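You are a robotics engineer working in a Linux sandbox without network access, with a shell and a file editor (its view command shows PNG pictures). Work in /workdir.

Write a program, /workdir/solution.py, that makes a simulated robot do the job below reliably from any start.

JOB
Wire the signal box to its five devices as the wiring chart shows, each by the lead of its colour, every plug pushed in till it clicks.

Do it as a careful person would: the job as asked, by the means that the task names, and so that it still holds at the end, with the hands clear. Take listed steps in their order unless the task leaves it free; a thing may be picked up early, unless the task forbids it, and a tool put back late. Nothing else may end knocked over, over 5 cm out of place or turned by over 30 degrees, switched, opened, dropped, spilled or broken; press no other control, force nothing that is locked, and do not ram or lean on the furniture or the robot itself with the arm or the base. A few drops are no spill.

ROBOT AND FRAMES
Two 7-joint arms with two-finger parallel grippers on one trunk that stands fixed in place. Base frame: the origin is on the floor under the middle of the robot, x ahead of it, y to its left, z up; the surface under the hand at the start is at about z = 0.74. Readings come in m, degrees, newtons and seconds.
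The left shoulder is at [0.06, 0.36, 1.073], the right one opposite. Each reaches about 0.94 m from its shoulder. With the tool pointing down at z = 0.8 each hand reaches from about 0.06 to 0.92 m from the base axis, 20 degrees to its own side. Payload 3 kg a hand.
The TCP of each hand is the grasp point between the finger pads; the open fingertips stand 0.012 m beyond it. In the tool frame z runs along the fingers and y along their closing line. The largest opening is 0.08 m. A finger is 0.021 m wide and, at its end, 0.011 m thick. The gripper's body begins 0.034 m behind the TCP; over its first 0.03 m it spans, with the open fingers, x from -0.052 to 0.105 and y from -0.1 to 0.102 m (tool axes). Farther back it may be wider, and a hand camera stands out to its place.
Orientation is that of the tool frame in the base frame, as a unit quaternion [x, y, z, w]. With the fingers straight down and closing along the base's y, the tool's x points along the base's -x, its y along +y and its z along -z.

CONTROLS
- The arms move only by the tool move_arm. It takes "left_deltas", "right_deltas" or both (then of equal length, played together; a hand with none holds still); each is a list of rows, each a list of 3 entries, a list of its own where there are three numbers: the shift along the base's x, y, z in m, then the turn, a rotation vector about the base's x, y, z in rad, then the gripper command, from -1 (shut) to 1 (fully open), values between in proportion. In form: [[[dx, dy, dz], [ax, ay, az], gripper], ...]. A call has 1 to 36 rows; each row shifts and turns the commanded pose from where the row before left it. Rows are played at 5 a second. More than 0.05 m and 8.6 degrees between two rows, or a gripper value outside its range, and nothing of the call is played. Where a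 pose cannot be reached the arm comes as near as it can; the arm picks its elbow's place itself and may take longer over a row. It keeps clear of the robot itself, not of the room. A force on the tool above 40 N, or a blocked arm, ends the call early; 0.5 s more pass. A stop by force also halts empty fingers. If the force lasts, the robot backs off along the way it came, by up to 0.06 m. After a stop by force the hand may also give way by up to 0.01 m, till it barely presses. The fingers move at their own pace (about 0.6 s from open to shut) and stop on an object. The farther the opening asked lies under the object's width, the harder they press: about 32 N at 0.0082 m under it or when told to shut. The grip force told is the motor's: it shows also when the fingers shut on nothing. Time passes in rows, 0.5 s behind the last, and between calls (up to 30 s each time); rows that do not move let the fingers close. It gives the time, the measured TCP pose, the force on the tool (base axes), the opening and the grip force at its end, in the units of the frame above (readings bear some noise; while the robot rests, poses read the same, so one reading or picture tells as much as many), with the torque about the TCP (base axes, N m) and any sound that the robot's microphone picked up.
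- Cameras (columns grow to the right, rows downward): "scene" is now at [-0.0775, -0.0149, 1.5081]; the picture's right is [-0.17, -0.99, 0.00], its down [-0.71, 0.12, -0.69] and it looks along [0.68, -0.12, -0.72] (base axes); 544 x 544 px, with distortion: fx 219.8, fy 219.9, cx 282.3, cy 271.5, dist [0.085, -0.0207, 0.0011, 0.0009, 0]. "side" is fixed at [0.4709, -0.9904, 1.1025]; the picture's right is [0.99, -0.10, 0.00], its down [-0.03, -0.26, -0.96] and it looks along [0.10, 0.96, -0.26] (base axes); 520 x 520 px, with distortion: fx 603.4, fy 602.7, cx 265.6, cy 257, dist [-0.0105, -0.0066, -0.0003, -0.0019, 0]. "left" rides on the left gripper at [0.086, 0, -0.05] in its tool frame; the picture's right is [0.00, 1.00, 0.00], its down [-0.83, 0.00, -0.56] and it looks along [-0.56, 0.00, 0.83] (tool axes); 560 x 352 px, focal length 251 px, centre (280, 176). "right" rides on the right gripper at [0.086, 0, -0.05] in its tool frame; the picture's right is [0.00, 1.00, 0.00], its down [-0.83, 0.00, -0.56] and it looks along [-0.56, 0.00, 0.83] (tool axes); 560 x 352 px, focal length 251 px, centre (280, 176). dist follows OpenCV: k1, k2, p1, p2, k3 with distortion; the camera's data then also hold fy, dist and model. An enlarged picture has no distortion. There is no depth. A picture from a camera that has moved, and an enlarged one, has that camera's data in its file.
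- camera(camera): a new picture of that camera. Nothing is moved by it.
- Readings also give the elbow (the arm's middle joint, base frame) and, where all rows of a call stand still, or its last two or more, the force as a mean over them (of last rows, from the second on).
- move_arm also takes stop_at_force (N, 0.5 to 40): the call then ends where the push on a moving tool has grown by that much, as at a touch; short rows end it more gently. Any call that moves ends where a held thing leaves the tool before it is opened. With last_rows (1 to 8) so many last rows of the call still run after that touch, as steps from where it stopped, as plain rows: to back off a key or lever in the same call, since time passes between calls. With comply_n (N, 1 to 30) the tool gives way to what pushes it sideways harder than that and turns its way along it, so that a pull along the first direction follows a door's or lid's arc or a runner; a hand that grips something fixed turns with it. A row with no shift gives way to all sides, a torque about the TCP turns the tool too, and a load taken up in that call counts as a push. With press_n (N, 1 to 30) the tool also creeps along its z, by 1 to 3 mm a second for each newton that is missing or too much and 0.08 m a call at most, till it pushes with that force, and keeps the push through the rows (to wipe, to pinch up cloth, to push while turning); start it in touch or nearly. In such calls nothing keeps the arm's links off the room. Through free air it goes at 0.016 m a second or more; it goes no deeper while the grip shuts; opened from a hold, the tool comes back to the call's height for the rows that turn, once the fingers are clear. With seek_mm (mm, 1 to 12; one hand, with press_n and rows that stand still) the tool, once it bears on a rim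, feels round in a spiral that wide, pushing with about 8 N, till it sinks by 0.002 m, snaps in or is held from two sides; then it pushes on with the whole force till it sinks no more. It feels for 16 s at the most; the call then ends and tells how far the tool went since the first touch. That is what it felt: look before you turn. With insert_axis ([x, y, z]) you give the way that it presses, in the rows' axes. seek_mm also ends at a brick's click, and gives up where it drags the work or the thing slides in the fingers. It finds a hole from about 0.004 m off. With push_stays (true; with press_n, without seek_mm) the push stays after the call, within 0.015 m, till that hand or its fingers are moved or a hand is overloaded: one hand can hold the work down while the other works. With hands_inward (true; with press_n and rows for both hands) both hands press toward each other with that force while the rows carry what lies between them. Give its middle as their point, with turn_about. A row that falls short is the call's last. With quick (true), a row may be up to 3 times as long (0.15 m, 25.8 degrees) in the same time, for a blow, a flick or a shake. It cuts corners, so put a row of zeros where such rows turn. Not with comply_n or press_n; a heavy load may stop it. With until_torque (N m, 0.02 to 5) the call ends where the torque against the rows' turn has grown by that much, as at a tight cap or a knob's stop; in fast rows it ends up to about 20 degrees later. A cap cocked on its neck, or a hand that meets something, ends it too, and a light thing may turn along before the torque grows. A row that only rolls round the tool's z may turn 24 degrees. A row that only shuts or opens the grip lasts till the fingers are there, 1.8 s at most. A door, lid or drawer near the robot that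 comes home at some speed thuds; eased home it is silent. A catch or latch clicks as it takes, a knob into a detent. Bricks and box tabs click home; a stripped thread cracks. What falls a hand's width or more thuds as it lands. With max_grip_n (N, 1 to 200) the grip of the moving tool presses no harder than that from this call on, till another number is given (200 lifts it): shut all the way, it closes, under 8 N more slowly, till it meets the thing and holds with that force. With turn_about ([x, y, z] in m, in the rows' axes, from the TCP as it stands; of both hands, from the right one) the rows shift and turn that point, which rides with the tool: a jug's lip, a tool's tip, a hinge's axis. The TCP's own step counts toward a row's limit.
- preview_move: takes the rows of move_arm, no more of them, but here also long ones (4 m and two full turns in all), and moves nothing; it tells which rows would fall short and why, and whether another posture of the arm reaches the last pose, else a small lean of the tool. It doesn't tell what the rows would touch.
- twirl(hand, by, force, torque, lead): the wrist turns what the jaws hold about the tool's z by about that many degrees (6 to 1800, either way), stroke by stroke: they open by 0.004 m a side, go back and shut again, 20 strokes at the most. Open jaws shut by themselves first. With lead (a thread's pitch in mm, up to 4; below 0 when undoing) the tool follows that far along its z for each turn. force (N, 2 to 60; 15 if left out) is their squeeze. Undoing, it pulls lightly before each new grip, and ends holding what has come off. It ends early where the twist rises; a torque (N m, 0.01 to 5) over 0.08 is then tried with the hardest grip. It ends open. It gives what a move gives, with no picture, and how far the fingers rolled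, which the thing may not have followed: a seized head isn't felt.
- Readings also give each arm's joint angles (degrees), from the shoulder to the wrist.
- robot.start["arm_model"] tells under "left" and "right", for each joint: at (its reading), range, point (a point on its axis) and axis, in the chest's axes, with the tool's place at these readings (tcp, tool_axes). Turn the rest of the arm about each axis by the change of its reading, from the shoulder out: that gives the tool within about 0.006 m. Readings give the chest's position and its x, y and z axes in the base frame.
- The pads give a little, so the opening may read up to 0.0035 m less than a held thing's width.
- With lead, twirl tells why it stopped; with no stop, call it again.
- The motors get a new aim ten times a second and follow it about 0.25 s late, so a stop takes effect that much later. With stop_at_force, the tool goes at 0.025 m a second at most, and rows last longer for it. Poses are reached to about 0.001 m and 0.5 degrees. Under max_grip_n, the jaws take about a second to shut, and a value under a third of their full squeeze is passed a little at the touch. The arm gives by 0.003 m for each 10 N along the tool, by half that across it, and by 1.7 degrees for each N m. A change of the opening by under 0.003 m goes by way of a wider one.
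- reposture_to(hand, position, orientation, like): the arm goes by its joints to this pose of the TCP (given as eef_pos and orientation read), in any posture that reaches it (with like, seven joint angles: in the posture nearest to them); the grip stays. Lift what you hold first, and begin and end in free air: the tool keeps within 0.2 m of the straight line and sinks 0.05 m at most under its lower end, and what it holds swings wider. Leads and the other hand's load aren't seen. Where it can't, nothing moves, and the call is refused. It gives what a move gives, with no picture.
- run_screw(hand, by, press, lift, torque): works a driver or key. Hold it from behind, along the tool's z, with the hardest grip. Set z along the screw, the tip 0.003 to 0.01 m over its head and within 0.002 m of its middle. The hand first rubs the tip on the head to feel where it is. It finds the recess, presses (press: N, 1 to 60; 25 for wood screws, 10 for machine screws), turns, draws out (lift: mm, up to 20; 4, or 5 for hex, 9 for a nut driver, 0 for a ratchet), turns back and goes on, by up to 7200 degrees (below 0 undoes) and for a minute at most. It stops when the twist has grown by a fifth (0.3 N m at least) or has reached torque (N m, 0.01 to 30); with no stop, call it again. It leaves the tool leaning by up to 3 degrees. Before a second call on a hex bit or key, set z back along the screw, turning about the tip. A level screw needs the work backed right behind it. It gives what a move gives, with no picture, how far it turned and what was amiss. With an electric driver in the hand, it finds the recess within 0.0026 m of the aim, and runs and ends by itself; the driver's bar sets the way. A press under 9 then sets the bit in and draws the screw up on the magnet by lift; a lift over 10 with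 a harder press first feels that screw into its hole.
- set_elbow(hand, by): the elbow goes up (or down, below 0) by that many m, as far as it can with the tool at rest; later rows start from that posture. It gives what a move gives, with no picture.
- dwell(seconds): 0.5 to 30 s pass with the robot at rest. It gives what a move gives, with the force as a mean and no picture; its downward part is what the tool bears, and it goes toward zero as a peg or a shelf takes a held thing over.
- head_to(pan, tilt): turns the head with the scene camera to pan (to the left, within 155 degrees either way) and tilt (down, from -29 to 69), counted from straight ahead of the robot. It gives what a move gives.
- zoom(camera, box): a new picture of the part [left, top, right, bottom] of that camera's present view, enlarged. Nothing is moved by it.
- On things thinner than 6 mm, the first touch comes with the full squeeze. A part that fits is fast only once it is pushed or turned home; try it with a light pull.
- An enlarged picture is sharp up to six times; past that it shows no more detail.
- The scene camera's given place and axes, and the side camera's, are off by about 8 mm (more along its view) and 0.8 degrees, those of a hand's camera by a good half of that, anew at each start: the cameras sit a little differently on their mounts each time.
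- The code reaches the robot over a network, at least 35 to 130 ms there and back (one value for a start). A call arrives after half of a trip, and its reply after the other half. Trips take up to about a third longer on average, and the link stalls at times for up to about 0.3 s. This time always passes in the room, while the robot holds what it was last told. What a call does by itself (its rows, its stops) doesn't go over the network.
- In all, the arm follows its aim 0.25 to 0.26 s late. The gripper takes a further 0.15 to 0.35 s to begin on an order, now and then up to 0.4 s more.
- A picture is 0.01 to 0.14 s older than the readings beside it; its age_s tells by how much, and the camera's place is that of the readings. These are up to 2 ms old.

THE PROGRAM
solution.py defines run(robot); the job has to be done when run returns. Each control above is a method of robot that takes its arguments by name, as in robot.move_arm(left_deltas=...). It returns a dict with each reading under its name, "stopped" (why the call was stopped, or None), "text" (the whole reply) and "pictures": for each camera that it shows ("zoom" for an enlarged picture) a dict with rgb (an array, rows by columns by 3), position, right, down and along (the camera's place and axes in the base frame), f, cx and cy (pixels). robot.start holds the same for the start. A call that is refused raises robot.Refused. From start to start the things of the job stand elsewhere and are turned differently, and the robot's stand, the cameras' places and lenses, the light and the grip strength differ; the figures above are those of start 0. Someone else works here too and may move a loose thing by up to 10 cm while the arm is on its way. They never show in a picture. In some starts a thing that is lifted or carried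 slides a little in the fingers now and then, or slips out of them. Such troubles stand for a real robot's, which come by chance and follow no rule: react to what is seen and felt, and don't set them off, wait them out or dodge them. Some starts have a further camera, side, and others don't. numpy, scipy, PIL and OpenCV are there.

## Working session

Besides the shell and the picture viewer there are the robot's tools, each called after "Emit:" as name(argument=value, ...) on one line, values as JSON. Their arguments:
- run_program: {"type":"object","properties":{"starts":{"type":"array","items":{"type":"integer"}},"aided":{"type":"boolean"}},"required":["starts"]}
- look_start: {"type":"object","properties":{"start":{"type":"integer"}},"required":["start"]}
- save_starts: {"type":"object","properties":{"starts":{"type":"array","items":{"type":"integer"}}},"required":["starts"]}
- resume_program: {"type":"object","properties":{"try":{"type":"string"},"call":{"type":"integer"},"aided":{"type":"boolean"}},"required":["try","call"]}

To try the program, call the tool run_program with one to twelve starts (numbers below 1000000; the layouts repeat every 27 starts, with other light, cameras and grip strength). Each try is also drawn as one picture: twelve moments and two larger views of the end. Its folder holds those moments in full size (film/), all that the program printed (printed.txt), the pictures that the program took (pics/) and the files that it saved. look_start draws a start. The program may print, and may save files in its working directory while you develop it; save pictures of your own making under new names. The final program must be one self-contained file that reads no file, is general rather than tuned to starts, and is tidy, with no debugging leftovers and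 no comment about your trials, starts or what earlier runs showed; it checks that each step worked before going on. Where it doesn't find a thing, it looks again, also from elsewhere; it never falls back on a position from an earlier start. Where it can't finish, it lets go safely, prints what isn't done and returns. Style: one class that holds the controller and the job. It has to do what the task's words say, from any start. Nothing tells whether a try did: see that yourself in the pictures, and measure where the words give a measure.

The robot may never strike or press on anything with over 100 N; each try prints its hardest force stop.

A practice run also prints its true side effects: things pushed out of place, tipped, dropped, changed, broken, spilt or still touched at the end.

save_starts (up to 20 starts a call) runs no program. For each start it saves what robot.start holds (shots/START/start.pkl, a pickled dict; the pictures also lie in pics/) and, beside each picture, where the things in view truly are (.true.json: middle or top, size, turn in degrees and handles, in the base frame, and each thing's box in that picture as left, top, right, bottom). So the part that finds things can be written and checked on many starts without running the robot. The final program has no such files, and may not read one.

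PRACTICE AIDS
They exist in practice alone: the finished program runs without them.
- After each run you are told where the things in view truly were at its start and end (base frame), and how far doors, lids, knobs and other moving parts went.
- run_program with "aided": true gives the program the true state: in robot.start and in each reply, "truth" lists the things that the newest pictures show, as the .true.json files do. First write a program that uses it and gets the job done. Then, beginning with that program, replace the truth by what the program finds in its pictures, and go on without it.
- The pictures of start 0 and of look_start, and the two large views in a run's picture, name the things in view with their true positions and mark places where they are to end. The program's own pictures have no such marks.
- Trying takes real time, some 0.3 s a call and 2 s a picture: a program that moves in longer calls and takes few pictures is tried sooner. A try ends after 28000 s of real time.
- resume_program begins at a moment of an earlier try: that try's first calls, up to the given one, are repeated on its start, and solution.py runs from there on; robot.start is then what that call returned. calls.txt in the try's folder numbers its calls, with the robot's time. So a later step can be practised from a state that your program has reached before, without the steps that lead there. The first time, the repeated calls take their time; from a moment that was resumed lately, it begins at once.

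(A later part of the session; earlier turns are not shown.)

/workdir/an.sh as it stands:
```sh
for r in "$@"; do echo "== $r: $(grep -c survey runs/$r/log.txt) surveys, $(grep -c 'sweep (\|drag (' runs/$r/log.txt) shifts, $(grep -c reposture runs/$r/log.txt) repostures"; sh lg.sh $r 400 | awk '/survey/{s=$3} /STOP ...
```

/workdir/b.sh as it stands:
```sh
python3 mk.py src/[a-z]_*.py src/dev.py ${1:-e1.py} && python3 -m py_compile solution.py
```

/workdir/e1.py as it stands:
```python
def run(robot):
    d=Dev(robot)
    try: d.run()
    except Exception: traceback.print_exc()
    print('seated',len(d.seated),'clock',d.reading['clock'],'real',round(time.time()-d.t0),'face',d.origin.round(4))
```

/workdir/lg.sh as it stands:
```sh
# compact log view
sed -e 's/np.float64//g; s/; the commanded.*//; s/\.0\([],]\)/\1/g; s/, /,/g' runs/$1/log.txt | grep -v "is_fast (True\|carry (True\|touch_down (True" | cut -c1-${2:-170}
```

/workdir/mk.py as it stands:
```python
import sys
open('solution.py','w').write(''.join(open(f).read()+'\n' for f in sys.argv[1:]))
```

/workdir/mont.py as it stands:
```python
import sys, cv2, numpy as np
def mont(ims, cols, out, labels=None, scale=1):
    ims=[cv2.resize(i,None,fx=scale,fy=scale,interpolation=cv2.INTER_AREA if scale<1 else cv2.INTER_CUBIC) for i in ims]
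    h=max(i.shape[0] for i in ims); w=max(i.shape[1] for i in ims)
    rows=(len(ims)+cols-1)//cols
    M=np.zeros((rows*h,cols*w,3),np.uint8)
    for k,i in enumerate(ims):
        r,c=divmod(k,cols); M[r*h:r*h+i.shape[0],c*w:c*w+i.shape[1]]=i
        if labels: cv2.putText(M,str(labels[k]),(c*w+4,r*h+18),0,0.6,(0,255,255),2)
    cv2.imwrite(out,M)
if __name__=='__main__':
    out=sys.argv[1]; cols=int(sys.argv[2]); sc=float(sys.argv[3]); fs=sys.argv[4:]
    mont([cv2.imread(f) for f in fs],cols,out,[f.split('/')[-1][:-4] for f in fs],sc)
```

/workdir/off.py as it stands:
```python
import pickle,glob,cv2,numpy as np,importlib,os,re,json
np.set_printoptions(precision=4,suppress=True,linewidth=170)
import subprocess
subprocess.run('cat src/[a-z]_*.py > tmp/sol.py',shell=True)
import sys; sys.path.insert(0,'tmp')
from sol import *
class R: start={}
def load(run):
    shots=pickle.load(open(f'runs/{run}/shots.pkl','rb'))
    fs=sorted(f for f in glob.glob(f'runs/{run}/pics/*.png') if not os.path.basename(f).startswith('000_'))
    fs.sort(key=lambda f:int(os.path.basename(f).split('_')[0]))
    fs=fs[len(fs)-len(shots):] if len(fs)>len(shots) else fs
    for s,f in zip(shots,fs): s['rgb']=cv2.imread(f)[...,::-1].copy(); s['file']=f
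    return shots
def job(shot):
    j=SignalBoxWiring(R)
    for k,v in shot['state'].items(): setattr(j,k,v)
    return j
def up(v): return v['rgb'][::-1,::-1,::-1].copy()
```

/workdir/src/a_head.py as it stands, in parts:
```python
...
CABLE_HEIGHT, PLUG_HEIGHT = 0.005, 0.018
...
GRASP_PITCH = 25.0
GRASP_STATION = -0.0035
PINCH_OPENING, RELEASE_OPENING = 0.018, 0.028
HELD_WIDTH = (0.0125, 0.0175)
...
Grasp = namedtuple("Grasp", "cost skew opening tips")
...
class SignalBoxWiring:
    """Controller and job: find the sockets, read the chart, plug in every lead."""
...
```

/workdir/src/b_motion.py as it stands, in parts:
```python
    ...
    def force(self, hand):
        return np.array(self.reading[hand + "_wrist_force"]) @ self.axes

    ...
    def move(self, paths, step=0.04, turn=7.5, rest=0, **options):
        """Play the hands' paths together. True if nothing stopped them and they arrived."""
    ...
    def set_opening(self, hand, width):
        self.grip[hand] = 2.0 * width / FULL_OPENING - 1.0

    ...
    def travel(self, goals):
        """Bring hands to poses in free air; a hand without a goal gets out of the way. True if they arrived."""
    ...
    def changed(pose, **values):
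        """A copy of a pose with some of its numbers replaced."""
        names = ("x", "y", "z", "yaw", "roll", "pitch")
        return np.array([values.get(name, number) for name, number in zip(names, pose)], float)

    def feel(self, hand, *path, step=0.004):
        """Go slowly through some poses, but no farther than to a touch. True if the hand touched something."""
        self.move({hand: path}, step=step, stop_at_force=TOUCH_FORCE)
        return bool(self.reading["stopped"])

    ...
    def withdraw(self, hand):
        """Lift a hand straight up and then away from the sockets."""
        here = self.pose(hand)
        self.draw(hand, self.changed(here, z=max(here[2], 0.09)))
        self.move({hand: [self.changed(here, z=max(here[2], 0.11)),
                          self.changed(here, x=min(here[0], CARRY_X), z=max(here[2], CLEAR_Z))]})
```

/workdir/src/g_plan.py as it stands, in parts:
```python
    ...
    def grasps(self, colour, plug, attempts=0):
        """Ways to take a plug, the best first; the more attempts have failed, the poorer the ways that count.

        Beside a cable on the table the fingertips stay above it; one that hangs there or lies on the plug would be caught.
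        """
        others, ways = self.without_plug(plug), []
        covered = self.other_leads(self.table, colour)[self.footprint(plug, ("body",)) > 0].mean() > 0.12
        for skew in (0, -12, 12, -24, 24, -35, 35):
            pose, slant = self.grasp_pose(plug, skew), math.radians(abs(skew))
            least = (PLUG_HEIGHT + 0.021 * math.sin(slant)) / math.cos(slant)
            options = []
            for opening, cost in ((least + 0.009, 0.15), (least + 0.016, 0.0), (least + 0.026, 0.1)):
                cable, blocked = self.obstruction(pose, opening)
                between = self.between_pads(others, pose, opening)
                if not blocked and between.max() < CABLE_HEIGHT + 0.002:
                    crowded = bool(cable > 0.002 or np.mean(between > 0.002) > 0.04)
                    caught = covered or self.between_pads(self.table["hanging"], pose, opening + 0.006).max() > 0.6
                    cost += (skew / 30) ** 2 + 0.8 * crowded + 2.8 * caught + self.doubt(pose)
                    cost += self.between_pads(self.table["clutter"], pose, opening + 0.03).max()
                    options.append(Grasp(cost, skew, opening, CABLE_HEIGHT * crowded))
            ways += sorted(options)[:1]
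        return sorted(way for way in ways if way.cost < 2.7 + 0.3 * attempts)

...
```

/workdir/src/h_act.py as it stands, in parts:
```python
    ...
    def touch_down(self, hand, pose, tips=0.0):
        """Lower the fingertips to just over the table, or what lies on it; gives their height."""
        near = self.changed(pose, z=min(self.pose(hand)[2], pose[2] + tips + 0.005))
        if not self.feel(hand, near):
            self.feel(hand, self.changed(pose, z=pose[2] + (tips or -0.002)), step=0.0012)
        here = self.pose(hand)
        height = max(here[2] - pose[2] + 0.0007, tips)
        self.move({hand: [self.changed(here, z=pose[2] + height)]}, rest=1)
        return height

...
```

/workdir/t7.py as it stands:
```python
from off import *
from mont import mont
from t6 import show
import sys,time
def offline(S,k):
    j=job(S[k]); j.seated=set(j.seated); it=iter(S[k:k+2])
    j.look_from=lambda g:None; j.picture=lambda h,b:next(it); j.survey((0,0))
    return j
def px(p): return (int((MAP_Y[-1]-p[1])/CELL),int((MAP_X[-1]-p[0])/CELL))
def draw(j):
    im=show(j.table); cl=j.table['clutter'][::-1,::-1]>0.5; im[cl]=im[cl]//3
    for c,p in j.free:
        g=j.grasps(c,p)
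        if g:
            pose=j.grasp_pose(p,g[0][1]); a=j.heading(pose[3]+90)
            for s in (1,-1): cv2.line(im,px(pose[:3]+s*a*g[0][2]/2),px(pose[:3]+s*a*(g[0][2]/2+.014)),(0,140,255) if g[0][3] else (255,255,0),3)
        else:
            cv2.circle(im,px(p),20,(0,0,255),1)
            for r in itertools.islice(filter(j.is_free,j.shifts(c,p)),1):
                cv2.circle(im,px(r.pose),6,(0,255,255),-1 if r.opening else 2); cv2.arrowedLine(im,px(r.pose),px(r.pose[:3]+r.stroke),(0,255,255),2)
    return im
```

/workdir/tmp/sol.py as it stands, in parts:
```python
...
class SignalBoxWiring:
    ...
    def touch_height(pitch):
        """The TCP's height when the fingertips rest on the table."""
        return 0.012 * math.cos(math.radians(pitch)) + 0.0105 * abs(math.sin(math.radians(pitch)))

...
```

```bash
cd /workdir && cat v.py; ls runs/018_start4; head -c 1500 runs/018_start4/calls.txt; grep -n "40 N" runs/018_start4/calls.txt | head -3 | cut -c1-600
```

```text
# v.py run idx...   survey idx -> both views side by side (upright); other idx -> the picture.  m<idx> -> map with plan
from off import *
from mont import mont
from t7 import offline,draw
import sys
ims=[];labs=[]
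for a in sys.argv[1:]:
    if 'start' in a: S=load(a); continue
    if a[0]=='m':
        k=int(a[1:]); ims.append(cv2.resize(draw(offline(S,k))[:,100:1100],(560,246),interpolation=cv2.INTER_AREA))
    else: ims.append(up(S[int(a)]))
    labs.append(a)
mont(ims,min(3,len(ims)),'tmp/a.png',labs)
calls.txt
film
film.png
log.txt
pics
printed.txt
shots.pkl
solution.py
1 1.8 s move_arm
2 5.4 s reposture_to
3 8.7 s reposture_to
4 8.8 s camera
5 8.9 s camera
6 12.3 s move_arm
7 12.3 s zoom
8 14.1 s move_arm
9 14.1 s zoom
10 16.1 s move_arm
11 16.1 s zoom
12 18.5 s move_arm
13 18.5 s zoom
14 20.3 s move_arm
15 20.4 s zoom
16 23.5 s move_arm
17 23.6 s zoom
18 25.3 s move_arm
19 25.4 s zoom
20 27.4 s move_arm
21 27.4 s zoom
22 29.8 s move_arm
23 29.8 s zoom
24 31.8 s move_arm
25 31.8 s zoom
26 38.5 s move_arm
27 38.5 s camera
28 38.7 s zoom
29 41.4 s move_arm
30 41.4 s zoom
31 41.5 s zoom
32 47.5 s preview_move
33 50.1 s move_arm
34 51.8 s move_arm
35 53.4 s move_arm
36 55.0 s move_arm
37 57.2 s move_arm
38 58.2 s move_arm
39 61.0 s move_arm
40 61.8 s move_arm
41 64.7 s move_arm
42 66.0 s move_arm
43 68.5 s move_arm
44 68.6 s zoom
45 68.6 s zoom
46 73.4 s preview_move
47 75.8 s move_arm
48 77.5 s move_arm
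49 79.3 s move_arm
50 81.0 s move_arm
51 83.0 s move_arm
52 83.9 s move_arm
53 86.7 s move_arm
54 87.5 s move_arm
55 90.3 s move_arm
56 91.5 s move_arm
57 93.9 s move_arm
58 94.0 s zoom
59 94.0 s zoom
60 99.0 s preview_move
61 101.7 s move_arm
62 103.4 s move_arm
63 105.0 s move_arm
64 106.5 s move_arm
65 108.3 s move_arm
66 109.3 s move_arm
67 112.8 s move_arm
68 113.6 s move_arm
69 116.5 s move_arm
70 117.6 s move_arm
71 120.2 s move_arm
72 120.3 s zoom
73 120.3 s zoom
74 126.0 s preview_move
75 128.7 s move_arm
76 130.5 s move_arm
77 130.5 s zoom
78 132.5 s move_arm
79 134.4 s move_arm
80 135.8 s move_arm
81 136.7 s move_arm
82 138.5 s move_
```

```bash
cd /workdir && cat > x4.py <<'E'
def run(robot):
    d=SignalBoxWiring(robot)
    rng=np.random.default_rng(0)
    for step in (0.0024,0.0012,0.0006):
        out=[]
        for k in range(16):
            pose=np.array([0.39+0.02*rng.random(),0.2+0.05*rng.random(),d.touch_height(25),rng.choice([0,85]),0,25])
            d.set_opening('left',0.034)
            if k==0: d.travel({'left':d.changed(pose,z=0.17)})
            d.move({'left':[d.changed(d.pose('left'),z=0.05),d.changed(pose,z=pose[2]+0.02)]},rest=1)
            d.feel('left',d.changed(pose,z=pose[2]+0.005))
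            t=d.reading['clock']
            d.feel('left',d.changed(pose,z=pose[2]-0.002),step=step)
            s=d.reading['stopped'] or ''
            out.append('%s %.1f %.1f %.1fs'%('LIM' if 'limit' in s else 'st' if s else '-',d.force('left')[2],1000*(d.pose('left')[2]-pose[2]),d.reading['clock']-t))
            if k==0 or 'limit' in s: print(d.reading['text'][:420].replace('\n',' | '))
        print(step,'; '.join(out))
    d.withdraw('left')
E
python3 mk.py src/[a-z]_*.py x4.py
```

```text
(no output)
```

Emit:
run_program(starts=[4], aided=true)

```text
start 4: the program ran to its end; ended at 282 s after 149 calls; force stops 1, the hardest at 40 N; side effects: none; picture: runs/019_start4/film.png
truly, at the start (base frame, m): blue lead middle [0.606, -0.088, 0.743]; blue plug middle [0.6, 0.178, 0.749], turned -6.0 degrees; blue plug middle [0.611, -0.355, 0.749], turned 1.0 degrees; green lead middle [0.463, 0.106, 0.744]; green plug middle [0.487, 0.372, 0.748], turned -6.0 degrees; green plug middle [0.433, -0.159, 0.748], turned 174.0 degrees; red lead middle [0.563, 0.096, 0.744]; red plug middle [0.581, 0.362, 0.748], turned 177.0 degrees; red plug middle [0.558, -0.17, 0.748], turned 3.0 degrees; yellow lead middle [0.679, -0.031, 0.743]; yellow plug middle [0.679, 0.235, 0.749], turned 0.0 degrees; yellow plug middle [0.678, -0.298, 0.749], turned 180.0 degrees; white lead middle [0.534, -0.057, 0.744]; white plug middle [0.519, 0.209, 0.748], turned 3.0 degrees; white plug middle [0.545, -0.323, 0.748], turned -177.0 degrees; setting torch middle [0.52, 0.604, 0.803], turned -90.0 degrees
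truly, at the end (base frame, m): blue lead middle [0.606, -0.088, 0.743]; blue plug middle [0.6, 0.178, 0.749], turned -6.0 degrees; blue plug middle [0.611, -0.355, 0.749], turned 1.0 degrees; green lead middle [0.463, 0.106, 0.744]; green plug middle [0.487, 0.372, 0.748], turned -6.0 degrees; green plug middle [0.433, -0.159, 0.748], turned 174.0 degrees; red lead middle [0.563, 0.096, 0.744]; red plug middle [0.581, 0.362, 0.748], turned 177.0 degrees; red plug middle [0.558, -0.17, 0.748], turned 3.0 degrees; yellow lead middle [0.679, -0.031, 0.743]; yellow plug middle [0.679, 0.235, 0.749], turned 0.0 degrees; yellow plug middle [0.678, -0.298, 0.749], turned 180.0 degrees; white lead middle [0.534, -0.057, 0.744]; white plug middle [0.519, 0.209, 0.748], turned 3.0 degrees; white plug middle [0.545, -0.323, 0.748], turned -177.0 degrees; long foot plate middle [0.518, -0.485, 0.757], turned -90.0 degrees
orque: [0.03, -0.04, 0.0] | left_gripper_width: 0.0333 | left_finger_force: 0.1 | left_joint angles: [-117.3, -32.9, 150.3, 164.8, 0.6, -32.8, 39.3] | left_elbow: [0.2007, 0.172, 1.2994] | right_eef_pos: [0.4595, -0.4597, 1.0705] | right_orientation: [0.0, 1.0, 0.0, 0.0] | right_wrist_force
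0.0024 - -0.3 5.1 2.1s; - -0.7 10.4 2.4s; st -0.3 -0.0 1.4s; st 0.7 -0.0 1.5s; - 1.0 1.6 1.5s; st 1.0 -0.1 1.4s; - -0.3 -2.0 1.1s; st 1.1 -0.0 1.5s; - -1.0 -2.5 1.2s; st 1.1 -0.1 1.4s; st -0.1 0.1 1.4s; st 0.6 -0.0 1.7s; st 0.1 0.4 1.7s; st 0.9 0.1 2.0s; st 0.9 -0.1 1.4s; st 0.9 -0.1 1.7s
clock: 96.6 | left_eef_pos: [0.401, 0.2157, 0.7553] | left_orientation: [-0.66, 0.719, 0.145, 0.162] | left_wrist_force: [-0.4, -0.8, -0.3] | left_ft_torque: [0.02, -0.01, 0.04] | left_gripper_width: 0.0333 | left_finger_force: 0.0 | left_joint angles: [-68.3, -59.7, 120.1, 146.4, 62.3, 39.0, 81.3] | left_elbow: [0.0212, 0.0611, 1.1956] | right_eef_pos: [0.4595, -0.4597, 1.0705] | right_orientation: [0.0, 1.0, 0.0, 0.0] | right_wrist_forc
clock: 139.0 | left_eef_pos: [0.4012, 0.2154, 0.7541] | left_orientation: [0.001, 0.976, 0.001, 0.217] | left_wrist_force: [0.2, 0.9, -0.6] | left_ft_torque: [0.02, 0.0, 0.02] | left_gripper_width: 0.0333 | left_finger_force: 0.1 | left_joint angles: [-66.1, -58.3, 124.1, 151.5, 132.6, 28.1, -56.8] | left_elbow: [0.0042, 0.0631, 1.1988] | right_eef_pos: [0.4595, -0.4597, 1.0705] | right_orientation: [0.0, 1.0, 0.0, 0.0] | right_wrist_forc
0.0012 st -0.3 -0.0 2.0s; st 0.0 -0.1 2.3s; st 0.7 -0.1 1.9s; st 0.8 -0.0 2.0s; st -0.9 -0.0 1.9s; st 0.5 0.2 2.0s; st 0.1 0.2 1.8s; st 1.5 0.3 1.9s; st -0.1 -0.0 2.0s; LIM -0.6 -1.2 1.9s; st 0.3 -0.0 1.8s; st -0.1 0.2 1.9s; st -0.2 -1.2 2.2s; st 0.7 0.1 2.0s; - -0.4 -1.6 1.9s; st -0.7 -0.0 2.0s
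clock: 182.6 | left_eef_pos: [0.405, 0.2242, 0.7552] | left_orientation: [0.0, 0.976, 0.001, 0.217] | left_wrist_force: [-0.9, -0.3, 0.3] | left_ft_torque: [-0.01, 0.0, 0.02] | left_gripper_width: 0.0333 | left_finger_force: 0.0 | left_joint angles: [-67.9, -57.7, 123.7, 151.7, 133.1, 28.4, -59.2] | left_elbow: [0.0145, 0.0639, 1.2025] | right_eef_pos: [0.4595, -0.4597, 1.0705] | right_orientation: [0.0, 1.0, 0.0, 0.0] | right_wrist_force
0.0006 st 0.3 -0.1 3.0s; st -0.2 0.2 2.9s; st 0.4 -0.0 3.1s; st 1.2 -0.1 2.7s; st 0.5 -0.0 2.6s; st -0.4 0.1 2.8s; st 0.3 -0.0 2.5s; st 0.0 0.1 3.0s; st 0.5 0.2 3.0s; st -0.6 -0.0 2.6s; - 2.7 -1.5 2.9s; st -0.4 -0.0 2.9s; st 0.5 -0.1 2.9s; st 0.2 -0.0 2.9s; - 2.1 -1.6 2.8s; st -0.1 0.1 2.8s
```

```bash
cd /workdir && cat runs/018_start*/log.txt runs/017_start*/log.txt | grep touch_down | grep -o "dz [-0-9.]*') [0-9.]*\|dz [-0-9.]*', [0-9.]*" | sort | uniq -c | sort -k3,3g | awk '{printf "%s×%s/%s  ", $1,$3,$4}'; echo; python3 v.py 018_start10 37 38 39 40 41 42
```

```text
2×0.2',/0  2×0.2',/0.0  1×0.3',/0.0  3×0.3',/0  2×0.4',/0  5×0.4',/0.0  5×0.5',/0  9×0.5',/0.0  6×0.6',/0  14×0.6',/0.0  7×0.7',/0  19×0.7',/0.0  7×0.8',/0  11×0.8',/0.0  3×0.9',/0  9×0.9',/0.0  8×1.0',/0.0  10×1.0',/0  2×1.1',/0  9×1.1',/0.0  2×1.2',/0  6×1.2',/0.0  2×1.3',/0  2×1.3',/0.0  1×1.4',/0  1×1.4',/0.0  1×1.8',/0  1×2.3',/0  1×4.5',/0  1×4.6',/0  4×4.8',/0  2×5.0',/0  5×5.0',/0.005  1×5.1',/0.005  3×5.1',/0  1×5.3',/0  3×5.3',/0.005  2×5.4',/0  6×5.4',/0.005  6×5.5',/0.005  3×5.6',/0.005  1×5.7',/0.005  2×5.7',/0  2×5.8',/0.005  3×5.8',/0  3×5.9',/0.005  1×6.0',/0  3×6.0',/0.005  1×6.1',/0.0  3×6.1',/0.005  1×6.2',/0  3×6.2',/0.005  1×6.3',/0.005  3×6.5',/0.005  1×6.6',/0.005  1×7.0',/0.005  1×8.7',/0  1×8.9',/0  1×9.0',/0  1×9.3',/0  1×10.2',/0  1×10.5',/0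  1×10.6',/0  1×12.3',/0  1×17.8',/0  1×19.4',/0  1×54.3',/0.0  
```

View /workdir/tmp/a.png

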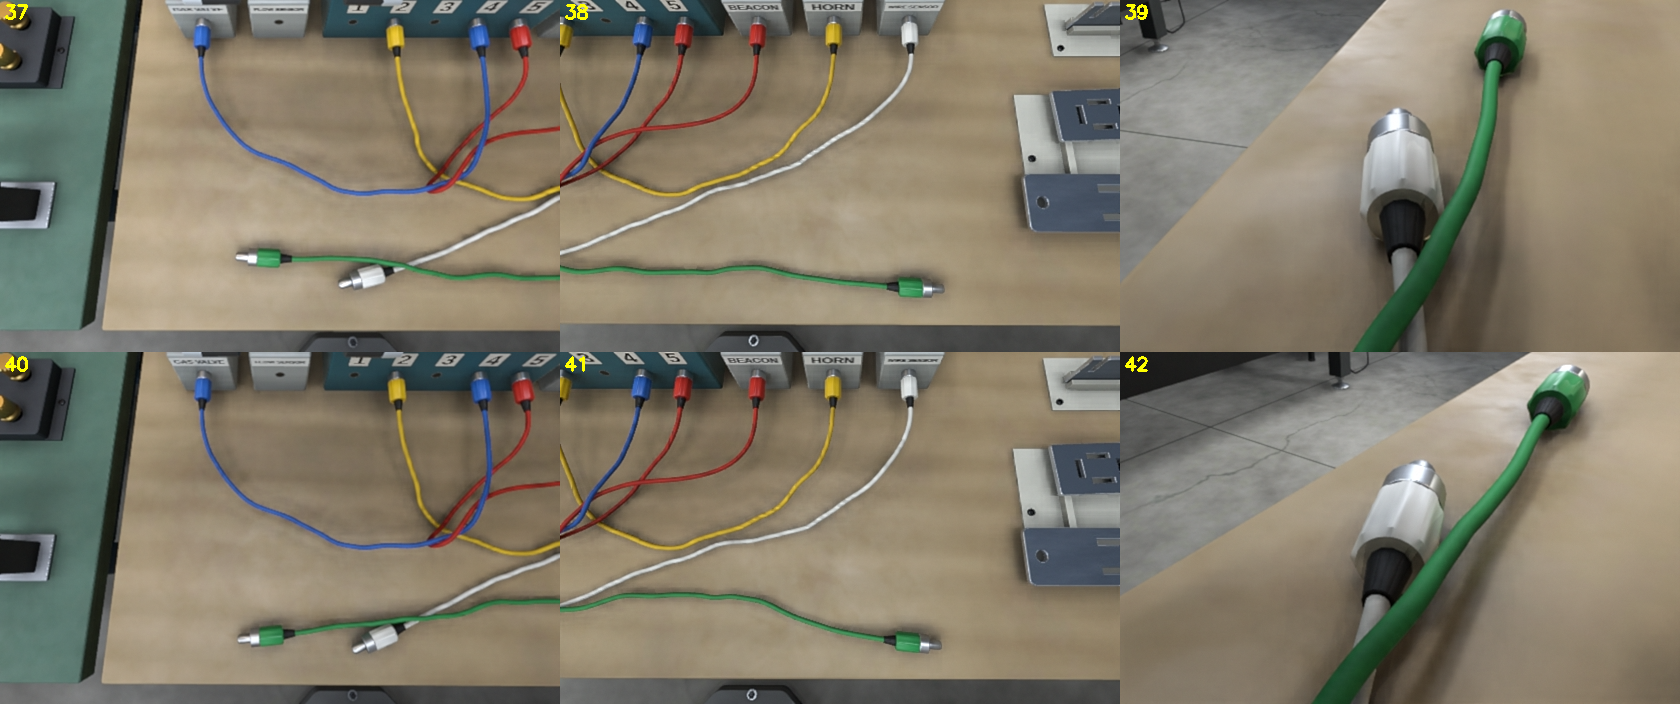

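```bash
cd /workdir && python3 - <<'E'
p='src/g_plan.py'
s=open(p).read()
old="options.append(Grasp(cost, skew, opening, CABLE_HEIGHT * crowded))"
new="options.append(Grasp(cost, skew, opening, CABLE_HEIGHT if crowded else TIP_GAP))"
assert old in s
open(p,'w').write(s.replace(old,new))
p='src/a_head.py'
s=open(p).read()
old="GRASP_STATION = -0.0035\n"
new="GRASP_STATION, TIP_GAP = -0.0035, 0.0007\n"
assert old in s
open(p,'w').write(s.replace(old,new))
p='src/h_act.py'
s=open(p).read()
old="""        height = max(here[2] - pose[2] + 0.0007, tips)
"""
new="""        height = max(here[2] - pose[2] + TIP_GAP, tips)
"""
assert old in s
open(p,'w').write(s.replace(old,new))
E
sh b.sh e1.py && echo ok
```

```text
ok
```

Emit:
run_program(starts=[15,16,17,18,19,21,22])

```text
start 15: the program ran to its end; ended at 786 s after 382 calls; force stops 0; side effects: none; picture: runs/020_start15/film.png
truly, at the start (base frame, m): blue lead middle [0.634, 0.031, 0.743]; blue plug middle [0.633, 0.297, 0.749], turned -5.0 degrees; blue plug middle [0.635, -0.236, 0.749], turned 0.0 degrees; green lead middle [0.498, 0.009, 0.744]; green plug middle [0.486, 0.275, 0.748], turned 2.0 degrees; green plug middle [0.504, -0.258, 0.748], turned -178.0 degrees; red lead middle [0.596, 0.024, 0.743]; red plug middle [0.596, 0.29, 0.749], turned -180.0 degrees; red plug middle [0.596, -0.242, 0.749], turned -180.0 degrees; yellow lead middle [0.698, -0.07, 0.743]; yellow plug middle [0.704, 0.196, 0.749], turned -1.0 degrees; yellow plug middle [0.692, -0.337, 0.749], turned 179.0 degrees; white lead middle [0.543, 0.043, 0.744]; white plug middle [0.529, 0.309, 0.748], turned 2.0 degrees; white plug middle [0.551, -0.223, 0.748], turned -178.0 degrees; long foot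 plate middle [0.568, -0.485, 0.757], turned -90.0 degrees
truly, at the end (base frame, m): blue lead middle [0.632, 0.174, 0.757]; blue plug middle [0.752, 0.33, 0.78], turned -89.0 degrees; blue plug middle [0.752, 0.024, 0.779], turned -93.0 degrees; green lead middle [0.613, 0.214, 0.759]; green plug middle [0.752, 0.245, 0.78], turned -88.0 degrees; green plug middle [0.752, 0.162, 0.78], turned -87.0 degrees; red lead middle [0.614, -0.073, 0.758]; red plug middle [0.752, -0.022, 0.78], turned -90.0 degrees; red plug middle [0.752, -0.105, 0.78], turned -90.0 degrees; yellow lead middle [0.632, -0.033, 0.758]; yellow plug middle [0.752, 0.116, 0.78], turned -90.0 degrees; yellow plug middle [0.752, -0.19, 0.78], turned -90.0 degrees; white lead middle [0.64, -0.105, 0.765]; white plug middle [0.752, 0.07, 0.78], turned -90.0 degrees; white plug middle [0.752, -0.275, 0.78], turned -90.0 degrees; setting torch middle [0.57, 0.604, 0.803], turned -90.0 degrees
seated 10 clock 786.0 real 1121 face [0.7682 0.0708 0.7405]

start 16: the program ran to its end; ended at 701 s after 337 calls; force stops 0; side effects: none; picture: runs/020_start16/film.png
truly, at the start (base frame, m): blue lead middle [0.651, -0.154, 0.745]; blue plug middle [0.675, 0.091, 0.748], turned -159.0 degrees; blue plug middle [0.595, -0.401, 0.748], turned 5.0 degrees; green lead middle [0.448, -0.076, 0.744]; green plug middle [0.434, 0.19, 0.748], turned 2.0 degrees; green plug middle [0.457, -0.342, 0.748], turned -178.0 degrees; red lead middle [0.541, -0.01, 0.743]; red plug middle [0.526, 0.256, 0.749], turned -177.0 degrees; red plug middle [0.555, -0.276, 0.749], turned -177.0 degrees; yellow lead middle [0.628, -0.052, 0.744]; yellow plug middle [0.587, 0.211, 0.748], turned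 9.0 degrees; yellow plug middle [0.669, -0.314, 0.748], turned -175.0 degrees; white lead middle [0.501, -0.155, 0.744]; white plug middle [0.476, 0.11, 0.748], turned 5.0 degrees; white plug middle [0.52, -0.421, 0.748], turned -175.0 degrees; gold locating pin middle [0.675, 0.445, 0.769], turned -90.0 degrees
truly, at the end (base frame, m): blue lead middle [0.585, 0.076, 0.757]; blue plug middle [0.702, 0.23, 0.78], turned 91.0 degrees; blue plug middle [0.702, -0.076, 0.781], turned 86.0 degrees; green lead middle [0.564, 0.116, 0.76]; green plug middle [0.702, 0.145, 0.78], turned -91.0 degrees; green plug middle [0.702, 0.062, 0.78], turned -87.0 degrees; red lead middle [0.564, -0.177, 0.759]; red plug middle [0.702, -0.122, 0.78], turned -87.0 degrees; red plug middle [0.702, -0.205, 0.78], turned -91.0 degrees; yellow lead middle [0.582, -0.129, 0.757]; yellow plug middle [0.701, 0.016, 0.78], turned -92.0 degrees; yellow plug middle [0.702, -0.29, 0.78], turned -91.0 degrees; white lead middle [0.591, -0.203, 0.76]; white plug middle [0.702, -0.03, 0.78], turned -92.0 degrees; white plug middle [0.702, -0.375, 0.78], turned -90.0 degrees; short top plate middle [0.612, -0.585, 0.757], turned -88.0 degrees
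seated 10 clock 700.8 real 1004 face [ 0.7176 -0.0308  0.74  ]

start 17: the program ran to its end; ended at 607 s after 279 calls; force stops 0; side effects: none; picture: runs/020_start17/film.png
truly, at the start (base frame, m): blue lead middle [0.641, -0.015, 0.744]; blue plug middle [0.638, 0.236, 0.748], turned 20.0 degrees; blue plug middle [0.632, -0.266, 0.748], turned -160.0 degrees; green lead middle [0.495, -0.057, 0.744]; green plug middle [0.489, 0.209, 0.748], turned 1.0 degrees; green plug middle [0.496, -0.324, 0.748], turned -179.0 degrees; red lead middle [0.609, -0.129, 0.745]; red plug middle [0.588, 0.131, 0.748], turned -16.0 degrees; red plug middle [0.665, -0.389, 0.748], turned -173.0 degrees; yellow lead middle [0.637, 0.051, 0.746]; yellow plug middle [0.59, 0.314, 0.748], turned 8.0 degrees; yellow plug middle [0.683, -0.212, 0.748], turned -169.0 degrees; white lead middle [0.562, -0.092, 0.744]; white plug middle [0.536, 0.174, 0.748], turned 5.0 degrees; white plug middle [0.582, -0.357, 0.748], turned -175.0 degrees; setting torch middle [0.57, 0.554, 0.803], turned -90.0 degrees
truly, at the end (base frame, m): blue lead middle [0.642, 0.103, 0.757]; blue plug middle [0.752, 0.28, 0.78], turned -89.0 degrees; blue plug middle [0.752, -0.026, 0.78], turned -90.0 degrees; green lead middle [0.614, 0.165, 0.759]; green plug middle [0.752, 0.194, 0.78], turned -89.0 degrees; green plug middle [0.752, 0.112, 0.78], turned -88.0 degrees; red lead middle [0.622, -0.109, 0.758]; red plug middle [0.752, -0.072, 0.781], turned -91.0 degrees; red plug middle [0.752, -0.155, 0.78], turned -90.0 degrees; yellow lead middle [0.668, -0.046, 0.766]; yellow plug middle [0.752, 0.066, 0.78], turned -90.0 degrees; yellow plug middle [0.751, -0.24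, 0.78], turned -91.0 degrees; white lead middle [0.64, -0.155, 0.764]; white plug middle [0.752, 0.02, 0.78], turned -91.0 degrees; white plug middle [0.752, -0.325, 0.78], turned -89.0 degrees; setting torch middle [0.57, 0.554, 0.803], turned -90.0 degrees
seated 10 clock 606.6 real 882 face [0.7683 0.0207 0.7402]

start 18: the program ran to its end; ended at 725 s after 357 calls; force stops 0; side effects: none; picture: runs/020_start18/film.png
truly, at the start (base frame, m): blue lead middle [0.539, -0.063, 0.743]; blue plug middle [0.543, 0.203, 0.749], turned 180.0 degrees; blue plug middle [0.535, -0.33, 0.749], turned -1.0 degrees; green lead middle [0.401, -0.032, 0.744]; green plug middle [0.401, 0.234, 0.748], turned 0.0 degrees; green plug middle [0.396, -0.299, 0.748], turned 180.0 degrees; red lead middle [0.51, 0.021, 0.743]; red plug middle [0.527, 0.287, 0.749], turned 176.0 degrees; red plug middle [0.492, -0.245, 0.749], turned 176.0 degrees; yellow lead middle [0.613, -0.056, 0.743]; yellow plug middle [0.628, 0.21, 0.749], turned -3.0 degrees; yellow plug middle [0.597, -0.322, 0.749], turned 177.0 degrees; white lead middle [0.444, -0.114, 0.744]; white plug middle [0.444, 0.153, 0.748], turned -1.0 degrees; white plug middle [0.437, -0.38, 0.748], turned 179.0 degrees; short top plate middle [0.562, -0.535, 0.757], turned -88.0 degrees
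truly, at the end (base frame, m): blue lead middle [0.533, 0.124, 0.758]; blue plug middle [0.652, 0.28, 0.78], turned -90.0 degrees; blue plug middle [0.652, -0.026, 0.78], turned -89.0 degrees; green lead middle [0.514, 0.167, 0.759]; green plug middle [0.652, 0.195, 0.78], turned -91.0 degrees; green plug middle [0.652, 0.112, 0.78], turned -91.0 degrees; red lead middle [0.515, -0.13, 0.758]; red plug middle [0.652, -0.072, 0.78], turned -91.0 degrees; red plug middle [0.652, -0.155, 0.78], turned -89.0 degrees; yellow lead middle [0.532, -0.082, 0.758]; yellow plug middle [0.652, 0.066, 0.78], turned -89.0 degrees; yellow plug middle [0.652, -0.24, 0.78], turned -89.0 degrees; white lead middle [0.54, -0.154, 0.766]; white plug middle [0.652, 0.02, 0.78], turned -92.0 degrees; white plug middle [0.652, -0.324, 0.78], turned -89.0 degrees; setting torch middle [0.47, 0.554, 0.803], turned -90.0 degrees
seated 10 clock 724.6 real 1022 face [0.6679 0.0204 0.7399]

start 19: the program ran to its end; ended at 968 s after 476 calls; force stops 1, the hardest at 40 N; side effects: none; picture: runs/020_start19/film.png
truly, at the start (base frame, m): blue lead middle [0.639, -0.056, 0.743]; blue plug middle [0.624, 0.21, 0.749], turned -3.0 degrees; blue plug middle [0.654, -0.322, 0.749], turned 3.0 degrees; green lead middle [0.495, 0.012, 0.744]; green plug middle [0.488, 0.279, 0.748], turned 1.0 degrees; green plug middle [0.497, -0.254, 0.748], turned -179.0 degrees; red lead middle [0.593, 0.072, 0.743]; red plug middle [0.589, 0.338, 0.749], turned -179.0 degrees; red plug middle [0.597, -0.195, 0.749], turned -179.0 degrees; yellow lead middle [0.735, -0.023, 0.743]; yellow plug middle [0.729, 0.243, 0.749], turned 1.0 degrees; yellow plug middle [0.74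, -0.289, 0.749], turned -179.0 degrees; white lead middle [0.563, -0.003, 0.744]; white plug middle [0.562, 0.264, 0.748], turned 0.0 degrees; white plug middle [0.558, -0.269, 0.748], turned 180.0 degrees; setting torch middle [0.57, 0.604, 0.803], turned -90.0 degrees
truly, at the end (base frame, m): blue lead middle [0.633, 0.172, 0.76]; blue plug middle [0.752, 0.33, 0.78], turned -89.0 degrees; blue plug middle [0.752, 0.024, 0.78], turned -89.0 degrees; green lead middle [0.614, 0.217, 0.761]; green plug middle [0.752, 0.245, 0.78], turned -90.0 degrees; green plug middle [0.752, 0.162, 0.781], turned -86.0 degrees; red lead middle [0.66, 0.018, 0.764]; red plug middle [0.752, -0.021, 0.779], turned -85.0 degrees; red plug middle [0.752, -0.105, 0.78], turned -92.0 degrees; yellow lead middle [0.696, -0.013, 0.784]; yellow plug middle [0.752, 0.115, 0.78], turned -87.0 degrees; yellow plug middle [0.752, -0.19, 0.78], turned -136.0 degrees; white lead middle [0.642, -0.102, 0.762]; white plug middle [0.752, 0.07, 0.78], turned -93.0 degrees; white plug middle [0.752, -0.275, 0.78], turned -89.0 degrees; setting torch middle [0.57, 0.604, 0.803], turned -90.0 degrees
Not confirmed: the red plug in its signal box may not be pushed fully home.
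seated 10 clock 967.7 real 1489 face [0.7681 0.0712 0.7403]

start 21: the program ran to its end; ended at 729 s after 349 calls; force stops 0; side effects: none; picture: runs/020_start21/film.png
truly, at the start (base frame, m): blue lead middle [0.54, -0.032, 0.743]; blue plug middle [0.54, 0.234, 0.749], turned -179.0 degrees; blue plug middle [0.54, -0.298, 0.749], turned 0.0 degrees; green lead middle [0.414, 0.053, 0.744]; green plug middle [0.406, 0.319, 0.748], turned 1.0 degrees; green plug middle [0.416, -0.214, 0.748], turned -179.0 degrees; red lead middle [0.49, -0.023, 0.743]; red plug middle [0.487, 0.243, 0.749], turned -179.0 degrees; red plug middle [0.492, -0.29, 0.749], turned -179.0 degrees; yellow lead middle [0.599, -0.007, 0.743]; yellow plug middle [0.608, 0.259, 0.749], turned -2.0 degrees; yellow plug middle [0.591, -0.273, 0.749], turned 178.0 degrees; white lead middle [0.467, -0.109, 0.744]; white plug middle [0.464, 0.157, 0.748], turned 0.0 degrees; white plug middle [0.466, -0.376, 0.748], turned -180.0 degrees; setting torch middle [0.47, 0.554, 0.803], turned -90.0 degrees
truly, at the end (base frame, m): blue lead middle [0.533, 0.127, 0.757]; blue plug middle [0.652, 0.28, 0.78], turned -90.0 degrees; blue plug middle [0.652, -0.026, 0.78], turned -88.0 degrees; green lead middle [0.514, 0.166, 0.76]; green plug middle [0.652, 0.195, 0.78], turned -91.0 degrees; green plug middle [0.652, 0.112, 0.78], turned -89.0 degrees; red lead middle [0.513, -0.125, 0.76]; red plug middle [0.652, -0.072, 0.78], turned -91.0 degrees; red plug middle [0.652, -0.155, 0.78], turned -88.0 degrees; yellow lead middle [0.534, -0.081, 0.757]; yellow plug middle [0.652, 0.066, 0.78], turned 91.0 degrees; yellow plug middle [0.652, -0.24, 0.78],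 turned 91.0 degrees; white lead middle [0.541, -0.153, 0.76]; white plug middle [0.652, 0.02, 0.78], turned -93.0 degrees; white plug middle [0.652, -0.325, 0.78], turned -89.0 degrees; short top plate middle [0.562, -0.535, 0.757], turned -88.0 degrees
seated 10 clock 728.9 real 1016 face [0.6685 0.0205 0.7403]

start 22: the program ran to its end; ended at 813 s after 386 calls; force stops 0; side effects: none; picture: runs/020_start22/film.png
truly, at the start (base frame, m): blue lead middle [0.584, -0.078, 0.743]; blue plug middle [0.58, 0.188, 0.749], turned -178.0 degrees; blue plug middle [0.589, -0.345, 0.749], turned 1.0 degrees; green lead middle [0.45, -0.093, 0.744]; green plug middle [0.456, 0.173, 0.748], turned -2.0 degrees; green plug middle [0.439, -0.359, 0.748], turned 178.0 degrees; red lead middle [0.561, 0.007, 0.743]; red plug middle [0.562, 0.273, 0.749], turned 180.0 degrees; red plug middle [0.56, -0.26, 0.749], turned 180.0 degrees; yellow lead middle [0.645, -0.133, 0.743]; yellow plug middle [0.66, 0.133, 0.749], turned -3.0 degrees; yellow plug middle [0.63, -0.399, 0.749], turned 177.0 degrees; white lead middle [0.508, 0.003, 0.744]; white plug middle [0.493, 0.269, 0.748], turned 2.0 degrees; white plug middle [0.516, -0.263, 0.748], turned -178.0 degrees; wiring chart middle [0.938, 0.0, 0.873], turned -87.0 degrees
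truly, at the end (base frame, m): blue lead middle [0.582, 0.072, 0.758]; blue plug middle [0.702, 0.23, 0.78], turned -89.0 degrees; blue plug middle [0.702, -0.076, 0.78], turned -89.0 degrees; green lead middle [0.564, 0.116, 0.76]; green plug middle [0.702, 0.145, 0.78], turned -92.0 degrees; green plug middle [0.702, 0.062, 0.78], turned -89.0 degrees; red lead middle [0.564, -0.158, 0.759]; red plug middle [0.702, -0.122, 0.78], turned -90.0 degrees; red plug middle [0.703, -0.205, 0.78], turned -89.0 degrees; yellow lead middle [0.584, -0.138, 0.759]; yellow plug middle [0.702, 0.016, 0.78], turned -89.0 degrees; yellow plug middle [0.702, -0.29, 0.78], turned -89.0 degrees; white lead middle [0.591, -0.203, 0.762]; white plug middle [0.702, -0.03, 0.78], turned -93.0 degrees; white plug middle [0.703, -0.375, 0.78], turned -90.0 degrees; short top plate middle [0.612, -0.585, 0.757], turned -88.0 degrees
seated 10 clock 812.7 real 1228 face [ 0.7181 -0.0292  0.7399]
```

```bash
cd /workdir && sh an.sh 020_start15 020_start16 020_start17 020_start18 020_start19 020_start21 020_start22; sh lg.sh 020_start19 200 | grep "survey\|sweep\|drag\|push_home"
```

```text
== 020_start15: 16 surveys, 5 shifts, 4 repostures
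#24 225.4 STOP ['draw','sweep','try_shift'] 1.5 the force on the tool changed by as much as was asked
#26 251.3 STOP ['draw','sweep','try_shift'] 0.8 the force on the tool changed by as much as was asked
#51 674.5 no reach right [-261.5,-237.4,15.3,-96.1,0,25] [-21,92.1,110,0,0,25]
#54 764.5 press_again ('yellow',(0.046),True,False)
#54 786.0 press_again ('yellow',(-0.26),True,False)
== 020_start16: 13 surveys, 2 shifts, 5 repostures
#27 332.9 move not ok travel {'left': [1.9,-3.2,1.9,-0.1,-0.1,0.1],'right': [-2.1,6.2,-4.6,0.3,-0.3,-0.3]} [[27,14,-6,100,8,82,18],[59,13,-56,110,11,81,-2]]
== 020_start17: 11 surveys, 0 shifts, 3 repostures
== 020_start18: 15 surveys, 3 shifts, 7 repostures
#18 134.0 STOP ['draw','push_home','plug_in'] 1.1 the force on the tool changed by as much as was asked
#18 134.0 push_home (False,(0.0461),[-21.9,-1.3,3.1,-0.1,0.1,0.5],0.0151,[67,46,-32])
#18 143.3 STOP ['feel','lay_down','plug_in'] 0.8 the force on the tool changed by as much as was asked
#18 144.8 lay_down ('left',[-145,44.7,15.3,0,0,25])
== 020_start19: 19 surveys, 5 shifts, 8 repostures
 41.0 move not ok travel {'left': [-0.6,-0.4,0.2,-0.1,0.2,0.1],'right': [-2.1,4.7,-3.1,0.3,0,-0.3]} [[135,-12,-144,138,-64,1,52],[46,-40,-53,142,-33,70,14]]
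#26 125.8 STOP ['feel','touch_down','sweep'] 1.0 the force on the tool passed its limit at 40 N (the readings are from 
#28 157.1 STOP ['draw','sweep','try_shift'] 3.9 the force on the tool changed by as much as was asked
#36 301.9 STOP ['draw','carry','plug_in'] 0.9 the force on the tool changed by as much as was asked
#36 301.9 carry (False,0.0159,[-0.3,-0.7,-0.4])
#36 316.1 lay_down ('left',[-161,129.3,16.5,120.6,-0.2,24.8])
#64 804.2 no reach right [-266.6,-236.5,15.3,-100.5,0,25] [-21,92,110,0,0,25]
#67 896.3 press_again ('yellow',(0.046),True,False)
#67 918.5 press_again ('yellow',(-0.26),True,False)
#67 924.9 STOP ['feel','press_again','confirm'] 2.6 the force on the tool changed by as much as was asked
#67 928.0 press_again ('red',(-0.092),True,True)
#69 946.4 STOP ['feel','press_again','confirm'] 2.4 the force on the tool changed by as much as was asked
#69 949.6 press_again ('red',(-0.092),True,True)
#71 964.5 STOP ['feel','press_again','confirm'] 2.2 the force on the tool changed by as much as was asked
#71 967.7 press_again ('red',(-0.092),True,True)
== 020_start21: 15 surveys, 4 shifts, 8 repostures
#14 62.8 move not ok sweep {'left': [-0.4,-0.1,-16,-0,-0.1,0]} [[53,42,-26,118,123,16,-112]]
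#18 120.0 move not ok sweep {'right': [0,-0.2,-13.7,-0.1,0,-0]} [[69,48,-39,126,56,11,16]]
#29 312.7 STOP ['feel','drag','try_shift'] 1.8 the force on the tool changed by as much as was asked
== 020_start22: 17 surveys, 6 shifts, 7 repostures
  82.4 survey #24 seated 0 doubt 0 g(-269,-318,-90) g(-279,202,92) y(-27,-353,-89) y(-37,167,90) w(-209,-334,-90) w(-205,188,90) b(-113,-385,-86) b(-143,134,93) r(-169,-259,-90) r(-178,262,91)
 102.0 sweep ('right',[-18.3,-299.6,15.6,0,0,30],[-51.1,0,0])
 110.2 survey #26 seated 0 doubt 0 g(-269,-317,-90) g(-279,203,91) y(-72,-351,-84) y(-41,167,90) w(-209,-333,-91) w(-205,188,90) b(-114,-385,-87) b(-143,135,93) r(-174,-259,-90) r(-181,262,92)
 125.8    STOP ['feel','touch_down','sweep'] 1.0 the force on the tool passed its limit at 40 N (the readings are from 
 130.9 sweep ('left',[-27.6,100.1,15.6,0,0,30],[-68.1,0,0])
 137.6 survey #28 seated 0 doubt 0 g(-269,-318,-90) g(-279,203,91) y(-71,-348,-87) y(-91,168,78) w(-209,-334,-90) w(-205,188,90) b(-117,-385,-87) b(-161,135,95) r(-173,-259,-90) r(-181,262,91)
 157.1    STOP ['draw','sweep','try_shift'] 3.9 the force on the tool changed by as much as was asked
 157.9 sweep ('right',[-60.5,-297.9,14.9,-30,0,20],[-76.1,44,0])
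 165.8 survey #30 seated 0 doubt 0 g(-269,-318,-90) g(-279,203,91) y(-116,-326,-93) y(-92,188,79) w(-209,-333,-91) w(-205,188,90) b(-120,-383,-79) b(-161,135,94) r(-174,-259,-90) r(-181,262,91)
 208.4 push_home (True,(-0.26),[-0.3,-1.2,1.1,0.1,-0.4,-2],0.0162,[47,52,-32])
 217.3 survey #33 seated 1 doubt 0 g(-269,-317,-90) g(-279,202,92) y(-91,194,84) w(-209,-333,-90) w(-205,188,90) b(-128,-384,-91) b(-161,134,94) r(-173,-259,-90) r(-181,262,91)
 260.9 push_home (True,(0.046),[-6,-1.2,0.5,-0,0.1,-1],0.015,[54,56,-34])
 270.1 survey #36 seated 2 doubt 0 g(-269,-317,-90) g(-279,203,91) w(-209,-333,-90) w(-206,188,90) b(-127,-384,-91) b(-161,135,94) r(-174,-259,-90) r(-182,262,91)
 326.7 survey #39 seated 2 doubt 2 g(-269,-318,-90) g(-279,202,91) w(-209,-334,-90) w(-206,188,90) b(-125,-232,-97) b(-193,168,40) r(-174,-253,-89) r(-184,265,104)
 353.5 drag ('left',[-238.2,125.9,12,51.4,0,0],[-64.2,-37.1,0])
 360.8 survey #41 seated 2 doubt 2 g(-269,-317,-90) g(-279,203,91) w(-209,-333,-91) w(-206,189,90) b(-124,-231,-97) b(-264,139,48) r(-174,-252,-89) r(-185,264,103)
 404.5 push_home (True,(-0.1749),[-1.3,-1.4,0.6,0.6,-0.6,-1.1],0.0149,[48,54,-28])
 412.4 survey #44 seated 3 doubt 2 g(-269,-317,-90) g(-279,203,91) w(-209,-333,-90) w(-207,188,89) b(-104,-251,-103) b(-261,135,50) r(-185,248,87)
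 473.7 push_home (True,(-0.092),[-1.4,-1.3,2.2,0.5,0.5,-2.4],0.0151,[56,63,-32])
 482.6 survey #47 seated 4 doubt 2 g(-269,-318,-90) g(-279,202,91) w(-209,-333,-90) w(-206,186,87) b(-94,-260,-79) b(-262,137,58)
 533.0 push_home (True,(0.26),[-2.5,-1.2,1,-0.1,0.3,-1.9],0.0149,[-8,43,7])
 547.4 survey #50 seated 5 doubt 2 g(-269,-318,-90) g(-278,202,92) w(-209,-334,-90) w(-206,186,87) b(-137,-189,-63)
 574.0 sweep ('right',[-117,-183.8,14.9,0,0,20],[-49.9,0,0])
 582.0 survey #52 seated 5 doubt 2 g(-269,-318,-90) g(-279,203,92) w(-209,-334,-90) w(-207,187,88) b(-178,-193,-84)
 628.7 push_home (True,(-0.046),[0.3,-1.5,-0.2,0.5,0,-0.5],0.0159,[53,62,-28])
 637.8 survey #55 seated 6 doubt 2 g(-269,-318,-90) g(-278,202,91) w(-209,-326,-87) w(-219,196,83)
 683.6 push_home (True,(-0.3451),[-1.4,-1.2,1.1,0.4,0.2,-1.3],0.0149,[5,43,0])
 694.2 survey #58 seated 7 doubt 2 g(-269,-319,-90) g(-278,202,92) w(-224,86,92)
 739.2 push_home (True,(0.0),[-1.3,-1.2,1,-0.2,0.4,-1.4],0.0151,[48,54,-25])
 746.9 survey #61 seated 8 doubt 3 g(-269,-318,-90) g(-279,202,92)
 794.1 push_home (True,(0.175),[-2.8,-1.2,0.4,-0,-0.4,-1],0.0149,[35,47,-22])
 804.2 survey #64 seated 9 doubt 3 g(-267,-239,-100)
 862.4 push_home (True,(0.092),[-3.8,-1.2,1.5,0,-0.2,-1.5],0.0147,[53,56,-36])
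 870.1 survey #67 seated 10 doubt 3 
 933.7 survey #69 seated 10 doubt 1 
 952.1 survey #71 seated 10 doubt 1 
```

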